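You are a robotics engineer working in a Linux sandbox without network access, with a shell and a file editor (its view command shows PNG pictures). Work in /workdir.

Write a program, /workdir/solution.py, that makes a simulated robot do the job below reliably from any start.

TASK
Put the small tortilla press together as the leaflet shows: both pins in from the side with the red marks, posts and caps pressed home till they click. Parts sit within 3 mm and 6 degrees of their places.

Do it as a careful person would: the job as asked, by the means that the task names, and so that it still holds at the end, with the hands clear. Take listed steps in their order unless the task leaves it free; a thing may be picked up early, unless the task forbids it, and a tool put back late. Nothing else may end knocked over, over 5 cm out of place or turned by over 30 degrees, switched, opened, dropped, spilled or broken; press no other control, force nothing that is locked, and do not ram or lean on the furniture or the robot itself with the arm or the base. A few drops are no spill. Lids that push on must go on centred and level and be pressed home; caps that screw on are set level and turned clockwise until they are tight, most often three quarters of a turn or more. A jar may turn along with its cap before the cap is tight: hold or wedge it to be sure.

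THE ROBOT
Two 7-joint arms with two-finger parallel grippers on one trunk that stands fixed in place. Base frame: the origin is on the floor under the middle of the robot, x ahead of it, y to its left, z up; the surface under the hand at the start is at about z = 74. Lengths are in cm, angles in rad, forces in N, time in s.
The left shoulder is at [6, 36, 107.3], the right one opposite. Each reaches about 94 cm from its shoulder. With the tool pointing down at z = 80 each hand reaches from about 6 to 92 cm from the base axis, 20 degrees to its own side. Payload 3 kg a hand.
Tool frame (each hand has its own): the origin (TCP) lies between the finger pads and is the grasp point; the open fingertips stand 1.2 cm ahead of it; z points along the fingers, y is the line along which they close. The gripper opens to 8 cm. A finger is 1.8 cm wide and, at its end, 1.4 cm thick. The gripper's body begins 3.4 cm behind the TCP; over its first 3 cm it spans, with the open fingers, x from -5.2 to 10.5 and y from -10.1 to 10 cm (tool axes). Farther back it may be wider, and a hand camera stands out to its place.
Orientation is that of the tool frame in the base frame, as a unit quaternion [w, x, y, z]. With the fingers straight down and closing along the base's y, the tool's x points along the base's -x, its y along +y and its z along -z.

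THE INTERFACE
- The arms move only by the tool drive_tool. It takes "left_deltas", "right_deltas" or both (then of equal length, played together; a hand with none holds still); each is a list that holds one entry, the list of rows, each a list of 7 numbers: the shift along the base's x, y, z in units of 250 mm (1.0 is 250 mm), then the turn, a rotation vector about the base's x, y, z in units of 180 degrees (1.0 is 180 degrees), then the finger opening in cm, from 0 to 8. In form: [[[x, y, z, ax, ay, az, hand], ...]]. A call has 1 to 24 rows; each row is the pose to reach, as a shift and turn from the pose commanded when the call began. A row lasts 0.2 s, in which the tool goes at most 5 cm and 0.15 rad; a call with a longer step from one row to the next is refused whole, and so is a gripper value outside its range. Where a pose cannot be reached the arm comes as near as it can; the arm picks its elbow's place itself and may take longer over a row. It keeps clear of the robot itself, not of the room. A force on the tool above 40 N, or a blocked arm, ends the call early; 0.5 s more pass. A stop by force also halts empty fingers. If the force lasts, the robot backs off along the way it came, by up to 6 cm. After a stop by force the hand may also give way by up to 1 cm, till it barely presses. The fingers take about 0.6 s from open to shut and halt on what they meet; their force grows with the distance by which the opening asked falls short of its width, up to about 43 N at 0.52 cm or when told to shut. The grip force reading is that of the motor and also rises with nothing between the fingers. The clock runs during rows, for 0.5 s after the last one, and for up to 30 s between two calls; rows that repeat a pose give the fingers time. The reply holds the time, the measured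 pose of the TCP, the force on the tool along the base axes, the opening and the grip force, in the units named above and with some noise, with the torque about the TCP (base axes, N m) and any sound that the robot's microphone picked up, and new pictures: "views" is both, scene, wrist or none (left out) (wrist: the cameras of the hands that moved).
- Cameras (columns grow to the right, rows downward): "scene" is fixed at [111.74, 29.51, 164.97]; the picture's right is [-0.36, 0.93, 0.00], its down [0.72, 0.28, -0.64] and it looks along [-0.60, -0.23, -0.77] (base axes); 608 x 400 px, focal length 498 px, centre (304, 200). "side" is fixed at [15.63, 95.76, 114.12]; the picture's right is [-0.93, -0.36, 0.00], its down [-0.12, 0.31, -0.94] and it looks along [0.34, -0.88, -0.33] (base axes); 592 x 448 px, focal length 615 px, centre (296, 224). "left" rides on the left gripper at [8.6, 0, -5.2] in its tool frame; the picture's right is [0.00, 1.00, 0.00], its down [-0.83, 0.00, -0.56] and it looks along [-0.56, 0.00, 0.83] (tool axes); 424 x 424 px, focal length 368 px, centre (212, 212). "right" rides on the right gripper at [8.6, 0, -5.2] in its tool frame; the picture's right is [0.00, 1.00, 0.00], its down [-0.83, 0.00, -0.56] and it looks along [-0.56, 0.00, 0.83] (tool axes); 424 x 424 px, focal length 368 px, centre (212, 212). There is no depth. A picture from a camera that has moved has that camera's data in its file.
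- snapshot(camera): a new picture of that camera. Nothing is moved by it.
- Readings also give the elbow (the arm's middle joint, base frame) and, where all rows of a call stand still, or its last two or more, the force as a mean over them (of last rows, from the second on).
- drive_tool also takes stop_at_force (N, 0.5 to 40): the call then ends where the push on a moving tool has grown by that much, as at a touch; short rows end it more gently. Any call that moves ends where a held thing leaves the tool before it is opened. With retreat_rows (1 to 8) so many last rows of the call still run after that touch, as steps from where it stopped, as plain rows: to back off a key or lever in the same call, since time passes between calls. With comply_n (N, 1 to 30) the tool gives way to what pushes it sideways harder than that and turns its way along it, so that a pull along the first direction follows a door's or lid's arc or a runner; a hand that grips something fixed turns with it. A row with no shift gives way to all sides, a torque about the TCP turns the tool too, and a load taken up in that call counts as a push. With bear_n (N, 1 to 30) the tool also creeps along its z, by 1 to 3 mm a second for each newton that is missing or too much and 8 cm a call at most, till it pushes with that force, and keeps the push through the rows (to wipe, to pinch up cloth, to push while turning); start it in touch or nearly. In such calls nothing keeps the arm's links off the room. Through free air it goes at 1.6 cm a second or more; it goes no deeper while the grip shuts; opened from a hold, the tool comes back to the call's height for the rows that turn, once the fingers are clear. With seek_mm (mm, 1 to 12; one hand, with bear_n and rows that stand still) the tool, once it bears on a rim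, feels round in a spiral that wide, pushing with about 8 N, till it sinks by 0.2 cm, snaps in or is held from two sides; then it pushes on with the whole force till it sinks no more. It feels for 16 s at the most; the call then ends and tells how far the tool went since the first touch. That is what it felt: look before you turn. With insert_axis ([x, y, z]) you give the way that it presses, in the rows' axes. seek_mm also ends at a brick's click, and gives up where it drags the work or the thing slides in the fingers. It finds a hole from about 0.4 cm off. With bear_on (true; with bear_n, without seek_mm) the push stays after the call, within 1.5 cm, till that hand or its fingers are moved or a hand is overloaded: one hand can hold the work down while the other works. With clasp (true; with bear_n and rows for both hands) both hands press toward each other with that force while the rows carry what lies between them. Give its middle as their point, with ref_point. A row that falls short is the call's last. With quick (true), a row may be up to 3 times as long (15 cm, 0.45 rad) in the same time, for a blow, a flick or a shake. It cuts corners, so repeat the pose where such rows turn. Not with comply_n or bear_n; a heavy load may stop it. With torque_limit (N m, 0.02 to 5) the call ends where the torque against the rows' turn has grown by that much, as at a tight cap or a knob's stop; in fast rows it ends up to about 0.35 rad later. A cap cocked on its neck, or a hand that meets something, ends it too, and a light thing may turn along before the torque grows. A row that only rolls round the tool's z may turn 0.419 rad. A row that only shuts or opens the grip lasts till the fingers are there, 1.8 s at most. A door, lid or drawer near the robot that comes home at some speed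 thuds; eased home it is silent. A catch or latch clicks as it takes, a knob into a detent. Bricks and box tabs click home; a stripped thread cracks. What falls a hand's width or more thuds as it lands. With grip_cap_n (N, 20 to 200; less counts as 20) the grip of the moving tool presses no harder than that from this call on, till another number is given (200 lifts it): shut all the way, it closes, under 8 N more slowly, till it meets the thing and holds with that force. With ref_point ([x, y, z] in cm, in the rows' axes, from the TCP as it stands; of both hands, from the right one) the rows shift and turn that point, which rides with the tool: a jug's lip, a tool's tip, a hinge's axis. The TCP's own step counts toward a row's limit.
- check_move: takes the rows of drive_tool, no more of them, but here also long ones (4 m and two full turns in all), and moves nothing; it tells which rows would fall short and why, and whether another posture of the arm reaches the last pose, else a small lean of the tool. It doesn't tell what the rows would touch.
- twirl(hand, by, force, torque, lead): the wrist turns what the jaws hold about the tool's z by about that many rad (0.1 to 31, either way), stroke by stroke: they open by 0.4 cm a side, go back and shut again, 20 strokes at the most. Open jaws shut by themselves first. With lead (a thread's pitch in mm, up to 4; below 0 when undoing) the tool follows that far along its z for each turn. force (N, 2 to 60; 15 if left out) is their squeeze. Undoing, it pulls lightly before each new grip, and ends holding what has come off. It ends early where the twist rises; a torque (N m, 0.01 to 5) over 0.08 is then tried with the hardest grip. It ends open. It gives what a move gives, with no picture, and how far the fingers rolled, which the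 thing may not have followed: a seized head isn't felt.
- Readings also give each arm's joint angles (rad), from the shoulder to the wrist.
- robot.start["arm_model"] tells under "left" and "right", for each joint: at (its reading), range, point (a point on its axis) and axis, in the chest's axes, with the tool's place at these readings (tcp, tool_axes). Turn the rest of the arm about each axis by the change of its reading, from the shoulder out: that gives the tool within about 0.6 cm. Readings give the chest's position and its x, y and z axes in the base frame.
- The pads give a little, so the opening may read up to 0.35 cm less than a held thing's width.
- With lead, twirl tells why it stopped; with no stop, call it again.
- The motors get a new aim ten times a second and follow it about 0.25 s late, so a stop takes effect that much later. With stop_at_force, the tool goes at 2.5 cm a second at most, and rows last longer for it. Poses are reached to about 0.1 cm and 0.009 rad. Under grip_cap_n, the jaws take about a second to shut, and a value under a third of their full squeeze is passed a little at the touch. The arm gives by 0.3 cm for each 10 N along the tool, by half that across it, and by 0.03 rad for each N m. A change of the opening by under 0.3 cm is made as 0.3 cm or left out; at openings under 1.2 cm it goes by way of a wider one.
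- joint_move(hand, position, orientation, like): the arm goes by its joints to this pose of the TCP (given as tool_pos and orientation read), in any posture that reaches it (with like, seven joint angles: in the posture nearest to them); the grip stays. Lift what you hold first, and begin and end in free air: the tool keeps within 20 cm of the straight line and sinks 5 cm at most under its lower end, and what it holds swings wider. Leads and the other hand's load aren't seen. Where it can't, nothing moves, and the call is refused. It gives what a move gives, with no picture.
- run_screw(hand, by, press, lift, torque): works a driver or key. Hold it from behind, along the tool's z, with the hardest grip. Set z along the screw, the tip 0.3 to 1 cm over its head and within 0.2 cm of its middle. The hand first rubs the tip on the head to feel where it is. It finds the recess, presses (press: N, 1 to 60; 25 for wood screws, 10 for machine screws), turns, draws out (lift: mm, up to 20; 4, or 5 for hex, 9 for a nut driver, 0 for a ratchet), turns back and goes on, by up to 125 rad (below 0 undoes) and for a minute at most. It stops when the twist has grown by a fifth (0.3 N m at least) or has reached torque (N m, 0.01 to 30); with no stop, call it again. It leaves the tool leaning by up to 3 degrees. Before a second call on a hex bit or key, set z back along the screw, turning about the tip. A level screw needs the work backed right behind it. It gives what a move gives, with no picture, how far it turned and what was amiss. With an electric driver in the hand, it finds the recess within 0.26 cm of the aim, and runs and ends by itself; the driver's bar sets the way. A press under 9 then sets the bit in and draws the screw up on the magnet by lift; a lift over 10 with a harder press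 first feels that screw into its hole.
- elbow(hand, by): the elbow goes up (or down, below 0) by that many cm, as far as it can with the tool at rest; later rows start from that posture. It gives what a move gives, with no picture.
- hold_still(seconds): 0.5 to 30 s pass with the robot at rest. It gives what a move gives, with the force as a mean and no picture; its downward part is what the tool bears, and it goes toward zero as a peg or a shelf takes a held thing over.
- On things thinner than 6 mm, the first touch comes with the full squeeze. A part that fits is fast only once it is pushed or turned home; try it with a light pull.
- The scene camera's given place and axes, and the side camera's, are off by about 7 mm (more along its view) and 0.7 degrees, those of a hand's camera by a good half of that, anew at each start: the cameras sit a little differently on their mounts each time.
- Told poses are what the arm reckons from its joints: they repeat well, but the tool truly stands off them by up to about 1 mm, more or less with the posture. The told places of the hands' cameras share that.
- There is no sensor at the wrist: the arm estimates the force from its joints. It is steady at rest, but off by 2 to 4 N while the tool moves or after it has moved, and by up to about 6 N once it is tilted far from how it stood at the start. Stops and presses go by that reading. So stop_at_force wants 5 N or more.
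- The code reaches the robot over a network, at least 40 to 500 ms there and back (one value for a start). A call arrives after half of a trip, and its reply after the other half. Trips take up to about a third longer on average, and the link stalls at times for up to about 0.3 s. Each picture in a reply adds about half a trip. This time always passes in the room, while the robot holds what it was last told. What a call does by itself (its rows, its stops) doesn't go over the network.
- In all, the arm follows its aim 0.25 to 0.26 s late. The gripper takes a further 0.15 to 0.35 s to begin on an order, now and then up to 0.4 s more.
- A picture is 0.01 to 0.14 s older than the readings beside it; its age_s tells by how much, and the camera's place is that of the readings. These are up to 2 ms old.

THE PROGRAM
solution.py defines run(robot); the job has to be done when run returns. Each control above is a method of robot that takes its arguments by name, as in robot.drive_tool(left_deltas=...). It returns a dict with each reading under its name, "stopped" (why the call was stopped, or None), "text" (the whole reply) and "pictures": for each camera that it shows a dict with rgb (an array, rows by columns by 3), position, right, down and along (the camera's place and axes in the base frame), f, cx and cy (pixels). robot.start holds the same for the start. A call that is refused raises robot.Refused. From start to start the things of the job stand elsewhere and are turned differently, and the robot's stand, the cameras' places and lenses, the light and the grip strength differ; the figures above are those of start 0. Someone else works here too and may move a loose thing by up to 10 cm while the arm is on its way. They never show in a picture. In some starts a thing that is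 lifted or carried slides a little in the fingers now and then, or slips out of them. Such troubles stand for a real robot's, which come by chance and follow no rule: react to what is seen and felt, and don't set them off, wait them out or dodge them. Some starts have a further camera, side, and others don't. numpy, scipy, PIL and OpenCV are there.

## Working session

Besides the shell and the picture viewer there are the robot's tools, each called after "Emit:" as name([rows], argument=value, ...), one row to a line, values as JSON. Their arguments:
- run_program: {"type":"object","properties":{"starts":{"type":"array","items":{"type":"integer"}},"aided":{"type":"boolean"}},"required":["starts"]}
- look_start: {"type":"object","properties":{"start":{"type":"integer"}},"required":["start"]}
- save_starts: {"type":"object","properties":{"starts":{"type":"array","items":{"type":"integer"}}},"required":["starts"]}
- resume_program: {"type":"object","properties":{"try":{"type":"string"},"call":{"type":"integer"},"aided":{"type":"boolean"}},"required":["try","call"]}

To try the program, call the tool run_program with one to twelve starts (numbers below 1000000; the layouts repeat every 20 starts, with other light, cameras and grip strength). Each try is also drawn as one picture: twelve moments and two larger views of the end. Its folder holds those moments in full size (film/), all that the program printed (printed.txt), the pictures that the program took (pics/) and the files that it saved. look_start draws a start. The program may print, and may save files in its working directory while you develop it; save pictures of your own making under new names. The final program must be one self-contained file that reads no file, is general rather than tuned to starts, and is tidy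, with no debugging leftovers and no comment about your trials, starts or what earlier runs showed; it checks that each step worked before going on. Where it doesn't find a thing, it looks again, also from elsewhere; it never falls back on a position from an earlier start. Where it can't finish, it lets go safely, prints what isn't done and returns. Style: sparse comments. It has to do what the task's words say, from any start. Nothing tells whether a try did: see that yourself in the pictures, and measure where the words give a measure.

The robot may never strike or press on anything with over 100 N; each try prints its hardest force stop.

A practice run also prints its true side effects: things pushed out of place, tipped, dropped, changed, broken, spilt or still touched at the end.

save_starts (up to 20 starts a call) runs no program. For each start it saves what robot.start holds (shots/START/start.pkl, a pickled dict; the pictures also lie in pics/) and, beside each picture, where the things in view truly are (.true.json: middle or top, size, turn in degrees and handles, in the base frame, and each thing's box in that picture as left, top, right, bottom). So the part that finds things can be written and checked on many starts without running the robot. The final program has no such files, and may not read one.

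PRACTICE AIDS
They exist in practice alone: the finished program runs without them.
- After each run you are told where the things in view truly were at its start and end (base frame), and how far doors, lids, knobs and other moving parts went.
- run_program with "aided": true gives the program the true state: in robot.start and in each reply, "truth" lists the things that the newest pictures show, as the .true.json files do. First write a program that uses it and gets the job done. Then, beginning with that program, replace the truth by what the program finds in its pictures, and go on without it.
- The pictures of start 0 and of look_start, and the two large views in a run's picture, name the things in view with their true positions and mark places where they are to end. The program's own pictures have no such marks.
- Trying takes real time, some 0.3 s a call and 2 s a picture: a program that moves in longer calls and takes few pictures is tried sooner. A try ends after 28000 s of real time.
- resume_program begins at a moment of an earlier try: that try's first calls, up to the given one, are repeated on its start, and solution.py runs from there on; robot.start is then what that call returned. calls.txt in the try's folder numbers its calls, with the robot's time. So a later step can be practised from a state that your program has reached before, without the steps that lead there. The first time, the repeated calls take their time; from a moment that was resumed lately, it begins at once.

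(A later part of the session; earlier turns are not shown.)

```bash
cd /workdir; ls; wc -l src/*.py; cat build.sh lg.sh; cat tmp/ed.py tmp/lk.py; cat src/debug.py 2>/dev/null || cat debug.py
```

```text
__pycache__
ba1.py
ba2.py
ba3.py
ba4.py
build.sh
debug.py
dev_exp.py
devlib.py
exp1.py
exp10.py
exp2.py
exp3.py
exp4.py
exp5.py
exp6.py
exp7.py
exp8.py
exp9.py
explib.py
geo.py
lg.sh
mk.sh
old
pics
runs
sheet.py
shots
show.py
solution.py
src
start0
tmp
  291 src/a_shapes.py
  280 src/b_vision.py
  144 src/c_motion.py
  216 src/d_parts.py
  289 src/e_bench.py
  139 src/f_plans.py
  389 src/g_job.py
 1748 total
#!/bin/bash
# build.sh [final]
if [ "$1" = final ]; then cat src/*.py | grep -v '#D$' > solution.py; else cat src/*.py debug.py > solution.py; fi
python3 -m py_compile solution.py && wc -l solution.py
#!/bin/bash
# lg.sh RUN START [from_s [to_s]]
f=runs/$(printf %03d $1)_start$2/log.txt
awk -v a=${3:-0} -v b=${4:-99999} '{ if ($1 ~ /^[0-9]+s$/) t=$1+0; if (t>=a && t<=b) print }' $f | sed -E 's/  +/ /g; s/\[ /[/g; s/ \]/]/g' | cut -c1-200
def sub(p,*pairs):
    s=open(p).read()
    for a,b in pairs:
        assert s.count(a)==1,(a,s.count(a))
        s=s.replace(a,b)
    open(p,'w').write(s)
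def between(p,a,b,new):
    s=open(p).read()
    assert s.count(a)==1,(a,s.count(a))
    i=s.index(a);k=s.index(b,i+1) if b else len(s)
    open(p,'w').write(s[:i]+new+s[k:])
import sys; sys.path.insert(0,'/workdir/tmp')
from t2 import *
def looks(run,s):
    out=[]
    with open(f'/workdir/runs/{run:03d}_start{s}/looks.pkl','rb') as f:
        while True:
            try: out.append(pickle.load(f))
            except EOFError: return out
def restore(j,L):
    "state at the time of a look; returns its view"
    j.log.append(L['reply']);j.level=L['level']
    for h,m in zip(j.hands,L['mounts']): h.mount=m
    by={t.name:t for t in j.things+[j.board]};by.update(left=j.left,right=j.right)
    for n,lost,local,c in L['state']: by[n].lost,by[n].local,by[n].carrier=lost,local,by.get(c)
    return View(getattr(j,L['side']),L['reply'],j.things)
def upto(run,s,t,n):
    "job at the last look before time t, with the last n views"
    Ls=[L for L in looks(run,s) if L['reply']['time']<=t][-n:];j=mkjob(s%20)
    return j,[restore(j,L) for L in Ls],Ls
def overlay(V,items,fn='/workdir/tmp/a.png',k=2,crop=None):
    ims=[]
    for v in V:
        im=cv2.resize(v.rgb[...,::-1].astype(np.uint8),None,fx=k,fy=k,interpolation=cv2.INTER_CUBIC)
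        for th,T in items:
            p,uv,_,_=v.outline(th.figure,T,th)
            for u in uv: cv2.circle(im,tuple(int(x) for x in (u+.5)*k),1 if k>2 else 0,(0,255,0),-1)
        if crop is not None:
            c=np.clip((v.project(np.array([crop[0]]))[0]*k).astype(int),crop[1],424*k-crop[1]);im=im[c[1]-crop[1]:c[1]+crop[1],c[0]-crop[1]:c[0]+crop[1]]
        ims.append(im[::-1,::-1])
    cv2.imwrite(fn,np.hstack(ims))


import pickle, time as _time, atexit
np.set_printoptions(precision=2, suppress=True, linewidth=200)
_J = []
_F = open('log.txt', 'w')
_LOOKS = []
_NAME = {BASE: ('press base', (0, -.8, 2.5)), LID: ('press lid', (0, 1.53, 1.72)), POST: ('press post', (0, 0, 4.03)), LEVER: ('press lever', (0, 11.8, 0)),
         LONG_PIN: ('long hinge pin', (5.65, 0, 0)), SHORT_PIN: ('short lever pin', (3.65, 0, 0)), CAP: ('pin cap', (0, 0, 0))}
def DEBUG(job): _J.append(job)
def _fmt(x):
    if isinstance(x, np.ndarray) and x.shape == (4, 4): return '[%s | %s]' % (' '.join('%.2f' % v for v in x[:3, 3]), ' '.join('%.1f' % v for v in np.degrees(rotvec(x))))
    if isinstance(x, tuple): return '(' + ','.join(map(_fmt, x)) + ')'
    return '%.2f' % x if isinstance(x, (float, np.floating)) else str(x)
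def _true(job, thing, pose):
    if thing.shape not in _NAME: return ''
    name, mid = _NAME[thing.shape]
    for r in job.log[::-1][:40]:
        ts = [t for t in r.get('truth') or [] if t['name'] == name] if r.get('pictures') else []
        if ts:
            t = min(ts, key=lambda t: norm(place(pose, mid) - t['centre']))
            return ' ERR %s tilt %s' % (place(pose, mid) - t['centre'], t.get('tilt'))
    return ''
def note(what, thing, pose, *values):
    job = _J[0] if _J else None
    if what == 'CHECK':
        if 'fall short' in pose:
            text = pose[pose.find('fall short'):]
            print('   check', thing.side, text[:130].split('\n')[0], file=_F)
        return
    if what == 'LOOK':
        r = job.log[-1]
        state = [(t.name, t.lost, t.local, getattr(t.carrier, 'side', getattr(t.carrier, 'name', None))) for t in job.things + [job.board]]
        with open('looks.pkl', 'ab') as f: pickle.dump(dict(side=thing.side, reply={k: v for k, v in r.items() if k != 'text'}, state=state, level=job.level, mounts=[h.mount for h in job.hands]), f)
        return
    if what == 'CALL':
        extra = [l for l in pose['text'].split('\n') if l.startswith('heard')]
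        if pose['stopped'] and 'as much as was asked' not in pose['stopped']: extra.append(pose['stopped'][:200])
        if gap(thing.pose, values[0]) > 1.5 and not pose['stopped']: extra.append('short by %.1f' % gap(thing.pose, values[0]))
        if extra: print('  !', '%.0fs' % pose['time'], thing.side, thing.pose[:3, 3], extra, file=_F)
        return
    where = '' if pose is None else '@%s %.0f' % (place(pose, thing.middle), heading(pose[:3, 0]))
    print('%.0fs' % (job.log[-1]['time'] if job else 0), what, thing.name if thing else '', where, *map(_fmt, values), _true(job, thing, pose) if job and pose is not None else '', file=_F)
    _F.flush()
_print = print
def print(*a, **k):
    _print(*a, **k)
    if 'file' not in k: _print('>>', *a, file=_F); _F.flush()
```

```bash
cd /workdir; cat src/a_shapes.py src/c_motion.py
```

```text
"""Puts the tortilla press together with two arms and their hand cameras. Lengths are in cm."""
import collections
import contextlib
import itertools

import cv2
import numpy as np
from scipy.spatial.transform import Rotation

inv = np.linalg.inv
norm = np.linalg.norm


# ---------------------------------------------------------------- frames

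def shift(x=0.0, y=0.0, z=0.0):
    T = np.eye(4)
    T[:3, 3] = x, y, z
    return T


def twist(v):
    T = shift(*v[:3])
    T[:3, :3] = Rotation.from_rotvec(v[3:]).as_matrix()
    return T


def turn(axis, degrees):
    return twist(np.eye(6)[3 + 'xyz'.index(axis)] * np.radians(degrees))


def place(T, points):
    return np.asarray(points, float) @ T[:3, :3].T + T[:3, 3]


def moved(T, position):
    T = T.copy()
    T[:3, 3] = position
    return T


def rotvec(T):
    return Rotation.from_matrix(T[:3, :3]).as_rotvec()


def angle(A, B):
    return np.degrees(norm(rotvec(inv(A) @ B)))


def raised(T, height):
    return moved(T, [T[0, 3], T[1, 3], max(T[2, 3], height)])


def gap(A, B):
    return norm(A[:3, 3] - B[:3, 3])


def cheapest(options):
    return sorted(options, key=lambda option: option[0])


def best(options):
    return max(options, key=lambda option: option[0])


def heading(v):
    return np.degrees(np.arctan2(v[1], v[0]))


def wrap(degrees):
    return (degrees + 180) % 360 - 180


# ---------------------------------------------------------------- shapes
# An edge sample is a row: the point, the edge's direction, and a step out of the solid.

def line(a, b, out=(0, 0, 0.02), step=0.3):
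    a, b = np.array(a, float), np.array(b, float)
    n = max(2, round(norm(b - a) / step) - 1)
    points = a + (b - a) * np.arange(1, n + 1)[:, None] / (n + 1)
    return np.hstack([points, np.tile((b - a) / norm(b - a), (n, 1)), np.tile(out, (n, 1))])


def ring(centre, axis, radius, side=1, count=20):
    n, u, v = np.roll(np.eye(3), -axis, axis=0)
    a = np.arange(count)[:, None] * 2 * np.pi / count
    points = np.array(centre) + radius * (np.cos(a) * u + np.sin(a) * v)
    return np.hstack([points, np.cos(a) * v - np.sin(a) * u, np.tile(0.02 * side * n, (count, 1))])


def oblong(x0, x1, y0, y1, z, step=0.3):
    corners = [(x0, y0, z), (x1, y0, z), (x1, y1, z), (x0, y1, z)]
    return np.vstack([line(corners[k - 1], corners[k], step=step) for k in range(4)])


def box_edges(box, bevel, step):
    edges = []
    for along, i, j in ((0, 1, 2), (1, 2, 0), (2, 0, 1)):
        for si, sj in itertools.product((0, 1), repeat=2):
            out, a = np.zeros(3), np.zeros(3)
            out[[i, j]] = 2 * si - 1, 2 * sj - 1
            a[[i, j]] = box[si][i], box[sj][j]
            a -= bevel * out
            b = a.copy()
            a[along], b[along] = box[0][along], box[1][along]
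            edges.append(line(a, b, out * (bevel + 0.01), step))
    return np.vstack(edges)


def ray_hits(points, eye, boxes):
    """Which of the points a box hides from the eye."""
    rays = eye - points
    rays[np.abs(rays) < 1e-9] = 1e-9
    hit = np.zeros(len(points), bool)
    for low, high in boxes:
        a, b = (low - points) / rays, (high - points) / rays
        enter, leave = np.minimum(a, b).max(1), np.maximum(a, b).min(1)
        hit |= (leave > np.maximum(enter, 0)) & (enter < 1)
    return hit


def solid(boxes, pose):
    """Boxes as rows of a centre and three half edges."""
    boxes = np.asarray(boxes, float)
    halves = (boxes[:, 1] - boxes[:, 0])[:, :, None] / 2 * pose[:3, :3].T
    return np.concatenate([place(pose, boxes.mean(1))[:, None], halves], 1)


def clearance(A, B):
    """How far two solids stand apart at least; below 0 where they overlap."""
    a, b = np.repeat(A, len(B), 0), np.tile(B, (len(A), 1, 1))
    edges = np.concatenate([a[:, 1:], b[:, 1:]], 1)
    axes = np.concatenate([edges, np.cross(a[:, 1:, None], b[:, None, 1:]).reshape(-1, 9, 3)], 1)
    size = norm(axes, axis=2)
    apart = abs(axes @ (a[:, 0] - b[:, 0])[..., None])[..., 0] - abs(axes @ edges.transpose(0, 2, 1)).sum(2)
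    return np.where(size > 1e-6, apart / (size + 1e-12), -99).max(1).min()


def lowest(A):
    return (A[:, 0, 2] - abs(A[:, 1:, 2]).sum(1)).min()


class Shape:
    """Boxes (low, high), rods (axis, from, to, radius, bevels), drawn lines, boxes without edges,
    and groups of spots with their colour, on the thing and on the ground beside it."""

    def __init__(self, boxes=(), rods=(), marks=(), bulk=(), spots=(), beside=(), bevel=0.03, step=0.3):
        self.rods, self.spots, self.beside, self.step = rods, spots, beside, step
        self.fixed = np.vstack([np.zeros((0, 9)), *marks, *(box_edges(b, bevel, step) for b in boxes)])
        boxes = [np.array(b, float) for b in (*boxes, *bulk)]
        self.cores = boxes + [self.rod_box(rod, 0.68, 0.1) for rod in rods]
        self.bounds = boxes + [self.rod_box(rod, 1.0, 0.0) for rod in rods]

    @staticmethod
    def rod_box(rod, scale, inset):
        axis, start, end, radius, _ = rod
        box = np.array([[-radius * scale] * 3, [radius * scale] * 3])
        box[:, axis] = start + inset, end - inset
        return box

    def edges(self, eye):
        """The edge samples that an eye at this point of the shape's frame sees."""
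        found = [self.fixed]
        for axis, start, end, radius, bevels in self.rods:
            n, count = np.eye(3)[axis], max(8, int(7 * radius / self.step))
            across = eye - n * eye[axis]
            u = across / (norm(across) + 1e-9)
            c = min(1.0, radius / (norm(across) + 1e-9))
            for side, at, bevel in zip((-1, 1), (start, end), bevels):
                r = c * u + side * np.sqrt(1 - c * c) * np.cross(n, u)
                found.append(line(n * (start + bevels[0]) + radius * r, n * (end - bevels[1]) + radius * r, 0.02 * r, self.step))
                rim = ring(n * (at - side * bevel), axis, radius, side, count)
                facing, ahead = (rim[:, :3] - n * rim[0, axis]) @ u > c * radius, side * (eye[axis] - at) > 0
                found.append(rim[facing | (ahead and not bevel)])
                if bevel and ahead:
                    found.append(ring(n * at, axis, radius - bevel, side, count))
        found = np.vstack(found)
        return found[~ray_hits(found[:, :3] + found[:, 6:], eye, self.cores)]


class Assembly:
    """Shapes that are joined, each at its pose."""
    beside = ()

    def __init__(self, members):
        self.members = members
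        spots = [(name, place(T, points), T) for shape, T in members for name, points in shape.spots]
        spots = [(name, points[self.shows(points, [0, 0, 1000], T)]) for name, points, T in spots]
        self.spots = [(name, np.vstack([p for n, p in spots if n == name])) for name in ('light', 'dark')]

    def shows(self, points, eye, own):
        hidden = np.zeros(len(points), bool)
        for shape, T in self.members:
            if T is not own:
                hidden |= ray_hits(place(inv(T), points), place(inv(T), eye), shape.cores)
        return ~hidden

    def edges(self, eye):
        found = []
        for shape, T in self.members:
            samples = (shape.edges(place(inv(T), eye)).reshape(-1, 3, 3) @ T[:3, :3].T).reshape(-1, 9)
            samples[:, :3] += T[:3, 3]
            found.append(samples[self.shows(samples[:, :3] + samples[:, 6:], eye, T)])
        return np.vstack(found)


def grid(xs, ys, z):
    return np.array([(x, y, z) for x in xs for y in ys], float)


def holes(faces, y, z):
    return [ring((x, y, z), 0, 0.39, side) for x, side in faces]


def pin_shape(tip):
    along = np.linspace(-0.5, tip - 0.5, 10)
    return Shape(rods=[(0, -0.82, 0.8, 0.89, (0.14, 0.1)), (0, 0.8, tip, 0.34, (0, 0.19))],
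                 spots=[('grey', grid(along, [0], 0))],
                 beside=[('grey', grid(along, [y], -0.5)) for y in (-1.7, 1.7)], step=0.15)


HINGE = (9.0, 3.8)
SOCKET_X, SOCKET_Y, SOCKET_TOP, SOCKET_FLOOR = 2.12, -9.8, 2.7, 1.1
POST_HEIGHT, POST_HOLE = 8.05, 6.3
PIVOT = (SOCKET_Y, SOCKET_FLOOR + POST_HOLE)
BOARD_HEIGHT, LEAFLET_TILT = 1.2, 29

# Every part's x axis runs along its pin. The base has its red marks at +x and its ears at +y.
BASE = Shape(
    boxes=[((-8, -7.5, 0), (8, 7.5, 2.7)), ((-4, -12, 0), (4, -7.5, 2.7)),
           ((-5, 7.45, 0), (-3, 10.4, 5)), ((3, 7.45, 0), (5, 10.4, 5))],
    marks=[ring((0, -0.2, 2.78), 2, 6.6, count=130), *holes([(-5, -1), (-3, 1), (3, -1), (5, 1)], *HINGE),
           *(oblong(x - 0.9, x + 0.9, SOCKET_Y - 1.5, SOCKET_Y + 1.5, SOCKET_TOP, 0.2) for x in (-SOCKET_X, SOCKET_X))],
    spots=[('light', grid([-4, 0, 4], [-4, 0, 4], 2.8)),
           ('dark', np.vstack([grid([-6.8, 6.8], [-6.4, 6.2], 2.7), grid([0], [-11, -9], 2.7), grid([-4], [8, 9.5], 5)]))])
POST = Shape(
    boxes=[((-0.85, -1.46, 0), (0.85, 1.46, POST_HEIGHT))], marks=holes([(-0.85, -1), (0.85, 1)], 0, POST_HOLE),
    spots=[('dark', np.vstack([grid([-0.4, 0.4], [-0.9, 0.9], z) for z in (1, 4, 7.6)]))], bevel=0.01, step=0.2)
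LID = Shape(
    boxes=[((-8, -7.1, 0), (8, 7.1, 1.95)), ((-2.9, 7.1, 0), (2.9, 10.17, 1.95)), ((-1.5, -3.43, 1.95), (1.5, 4.57, 3.48))],
    marks=[*holes([(-2.9, -1), (2.9, 1)], 9.1, 1.0), oblong(-1.51, 1.51, -3.44, 4.58, 1.95)],
    spots=[('light', np.vstack([grid([-6.5, -4, 4, 6.5], [-5.5, 0, 5.5], 2), grid([-2, 0, 2], [8, 9.5], 2)])),
           ('dark', grid([-0.8, 0.8], [-2.5, 0.5, 3.5], 3.5))])
LEVER = Shape(
    boxes=[((-1.1, -1.2, -1.1), (1.1, 17.8, 1.1))], rods=[(1, 17.8, 24.75, 1.03, (0, 0.3))],
    marks=holes([(-1.1, -1), (1.1, 1)], 0, 0), spots=[('light', grid([-0.4, 0.4], np.linspace(-0.5, 24, 12), 0.95))],
    beside=[('grey', grid([x], np.linspace(-0.5, 24, 10), 0)) for x in (-2.2, 2.2)])
LONG_PIN, SHORT_PIN = pin_shape(12.1), pin_shape(8.1)
CAP = Shape(rods=[(0, -0.84, 0.73, 0.9, (0.15, 0))], marks=[ring((0.73, 0, 0), 0, 0.31)], step=0.12,
            spots=[('black', grid([-0.5, 0, 0.5], [-0.5, 0, 0.5], 0))],
            beside=[('bare', ring((0, 0, -0.5), 2, 2.4, count=12)[:, :3])])
BOARD = Shape(
    marks=[*(line((x, -42, 0), (x, 42, 0), step=2) for x in (-16.5, 16.5)),
           *(line((-16.5, y, 0), (16.5, y, 0), step=0.8) for y in (-42, 42))],
    spots=[('grey', grid(np.linspace(-15, 15, 8), [y], 0)) for y in (-40.5, 40.5)],
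    beside=[('wood', grid(np.linspace(-15, 15, 8), [y], 0)) for y in (-43.5, 43.5)])
LEAFLET = Shape(
    marks=[line((0, -21, 0), (0, 21, 0), (-0.1, 0, 0), 0.6), *(line((0, y, 0), (0, y, 20), (-0.1, 0, 0), 0.6) for y in (-21, 21))],
    bulk=[((0, -21, 0), (6, 21, 31))], spots=[('grey', grid([0], np.linspace(-20, 20, 15), 0.8))],
    beside=[('wood', grid([-0.8], np.linspace(-20, 20, 15), -0.4)), ('wood', grid([0], [-25, -23, 23, 25], 0.8))])


def finger_shape(opening):
    """The crisp edges of the two pads, as a hand's own camera sees them."""
    marks = []
    for side in (-1, 1):
        y = side * (opening / 2 + np.array([0.2, 0.3, 0.8, 0.944, 1.4]))
        marks += [line((0.88, y[3], -0.59), (0.88, y[3], 0.98), step=0.08),
                  line((0.88, y[0], 0.98), (0.88, y[4], 0.98), step=0.08),
                  line((0.68, y[2], -0.59), (-0.79, y[2], -0.59), step=0.12),
                  line((-0.79, y[1], -0.59), (-0.79, y[2], -0.59), step=0.1)]
    return Shape(marks=marks)


def finger_boxes(opening):
    half = opening / 2
    boxes = [((-0.9, half, -0.6), (0.9, half + 1.33, 1.2)), ((-1.0, half + 0.8, -1.5), (1.0, half + 2.1, -0.6)),
             ((-1.1, half + 1.2, -3.4), (1.1, half + 2.7, -1.5))]
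    mirrored = [((low[0], -high[1], low[2]), (high[0], -low[1], high[2])) for low, high in boxes]
    return [np.array(b) for b in boxes + mirrored]


HAND_BOXES = [np.array(b, float) for b in (
    ((-2.4, -10.2, -10), (2.4, 10.2, -3.4)), ((-5.3, -1.8, -8.8), (-2.4, 1.8, -4.6)),
    ((6.4, -1.8, -8.2), (10.6, 1.8, -3.8)), ((2.4, -0.8, -10), (6.4, 0.8, -6)),
    ((-6, -8, -17), (6, 8, -10)), ((-5.5, -5.5, -30), (5.5, 5.5, -17)))]
PADDED_HAND = [box + [[-0.5], [0.5]] for box in HAND_BOXES]


def hand_body(pose, opening):
    return solid(PADDED_HAND + finger_boxes(opening), pose)


# ---------------------------------------------------------------- arms

DOWN = turn('y', 180)
UP = np.array([0.0, 0.0, 1.0])
ARM = [(0, 0, 0), (0, 0, -20.7)]


class Trouble(Exception):
    """A step didn't go as it should."""


def lean_and_yaw(T):
    """Splits a tool's attitude into its lean from straight down and its turn about the vertical."""
    axis = np.array([T[1, 2], -T[0, 2], 0])
    lean = axis / (norm(axis) + 1e-12) * np.arctan2(norm(axis), -T[2, 2])
    return lean, heading(-Rotation.from_rotvec(-lean).apply(T[:3, 0]))


def tilt(T):
    return np.degrees(np.arccos(np.clip(-T[2, 2], -1, 1)))


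def aimed(point, yaw, lean, distance):
    """The tool pose whose camera looks at the point from this far."""
    T = turn('z', yaw) @ turn('y', -lean) @ DOWN
    camera = T @ CAMERA
    return moved(T, point - camera[:3, 2] * distance - camera[:3, 3])


class Hand:
    def __init__(self, robot, side, log):
        self.robot, self.side, self.log = robot, side, log
        self.sign = 1 if side == 'left' else -1
        self.shoulder = np.array(robot.start['chest position']) + robot.start['arm_model'][side]['point'][0]
        picture = robot.start['pictures'][side]
        self.focal, self.centre = picture['f'], np.array([picture['cx'], picture['cy']]) - 0.5
        self.mount, self.asked, self.other = CAMERA, min(self.opening, 8.0), None
        self.rest = shift(40, 56 * self.sign, 103) @ DOWN

    def read(self, name):
        return np.array(self.log[-1][f'{self.side}_{name}'], float)

    @property
    def pose(self):
        T = shift(*self.read('tool_pos'))
        T[:3, :3] = Rotation.from_quat(np.roll(self.read('orientation'), -1)).as_matrix()
        return T

    @property
    def opening(self):
        return float(self.read('grip_width'))

    @property
    def wound(self):
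        """Whether the shoulder's first and third joints have turned far against each other."""
        joints = self.read('joint angles')
        return abs(joints[0] - joints[2]) > 1.6

    def unwind(self):
        self.log.append(self.robot.joint_move(
            hand=self.side, position=self.read('tool_pos').tolist(), orientation=self.read('orientation').tolist(),
            like=self.robot.start[self.side + '_joint angles']))
        note('unwind', None, None, self.side, self.read('joint angles'))  #D

    def wrist(self, T):
        return place(T, ARM[1]) - self.shoulder

    def yaw_in_range(self, T, joint7=-45.0):
        """The yaw, counted in the full turn that lies nearest to this angle of the last joint."""
        middle = heading(self.wrist(T)) + self.sign * joint7
        return middle + wrap(lean_and_yaw(T)[1] - middle)

    def strain(self, T):
        """0 for an easy pose, 1 at about the arm's limits."""
        roll = abs(self.yaw_in_range(T) - heading(self.wrist(T)) + 45 * self.sign)
        reach = norm(self.wrist(T))
        return max(0, (roll - 110) / 52, (reach - 68) / 11, (38 - reach) / 9, (tilt(T) - 25) / 40)

    def path(self, goals, step, swing=0.135):
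        """Poses from here through the goals, turning the way that the wrist can."""
        T = self.pose
        yaw = self.yaw_in_range(T, np.degrees(self.read('joint angles')[6]))
        state, poses = np.r_[T[:3, 3], lean_and_yaw(T)[0], np.radians(yaw)], []
        for goal in goals:
            change = np.r_[goal[:3, 3], lean_and_yaw(goal)[0], np.radians(self.yaw_in_range(goal))] - state
            n = int(np.ceil(max(norm(change[:3]) / step, (norm(change[3:6]) + abs(change[6])) / swing) - 1e-6))
            for k in range(1, n + 1):
                s = state + change * k / n
                poses.append(twist(s[:6]) @ turn('z', np.degrees(s[6])) @ DOWN)
            state = state + change
        return poses or [T]

    def rows(self, poses, start):
        rows, last = [], np.zeros(3)
        for T in poses:
            by = rotvec(T @ inv(start)) / np.pi
            last = min((by, by - 2 * by / (norm(by) + 1e-12)), key=lambda v: norm(v - last))
            rows.append([*(T[:3, 3] - start[:3, 3]) / 25, *last, self.asked])
        return {self.side + '_deltas': [np.round(rows, 6).tolist()]}

    def drive(self, poses, **options):
        """Plays the poses as rows; tells whether they ran to their end."""
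        start = self.pose
        for k in range(0, len(poses), 22):
            now = poses[k:k + 22]
            self.log.append(self.robot.drive_tool(**self.rows(now, start), **options))
            note('CALL', self, self.log[-1], now[-1])  #D
            if self.log[-1]['stopped'] or gap(self.pose, now[-1]) > 1.5:
                return False
            start = now[-1]
        return True

    def check(self, goals):
        """Whether the arm can follow the whole way, and whether it may get to its end."""
        poses = self.path(goals, 15, 0.6)
        poses = poses if len(poses) <= 24 else self.path(goals, 100, 1.2)[:24]
        try:
            text = self.robot.check_move(**self.rows(poses, self.pose))['text']
            note('CHECK', self, text)  #D
            return 'fall short' not in text, 'no clear posture' not in text
        except self.robot.Refused:
            return False, True

    def move(self, *goals, step=4.0):
        """Drives through the goals; tells whether the hand got there."""
        ended = self.drive(self.path(goals, step))
        return ended and gap(self.pose, goals[-1]) < 0.6 and angle(self.pose, goals[-1]) < 3

    def line(self, by, step):
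        n, start = int(norm(by) / step) + 1, self.pose
        return [shift(*np.multiply(by, k / n)) @ start for k in range(1, n + 1)]

    def slide(self, by, step=1.0):
        return self.drive(self.line(by, step))

    def feel(self, by, step=0.15, force=6):
        """A straight move that ends at a touch; tells whether it touched."""
        return not self.drive(self.line(by, step), stop_at_force=force)

    def grip(self, opening):
        self.asked = float(opening)
        self.drive([self.pose] * 3)
```

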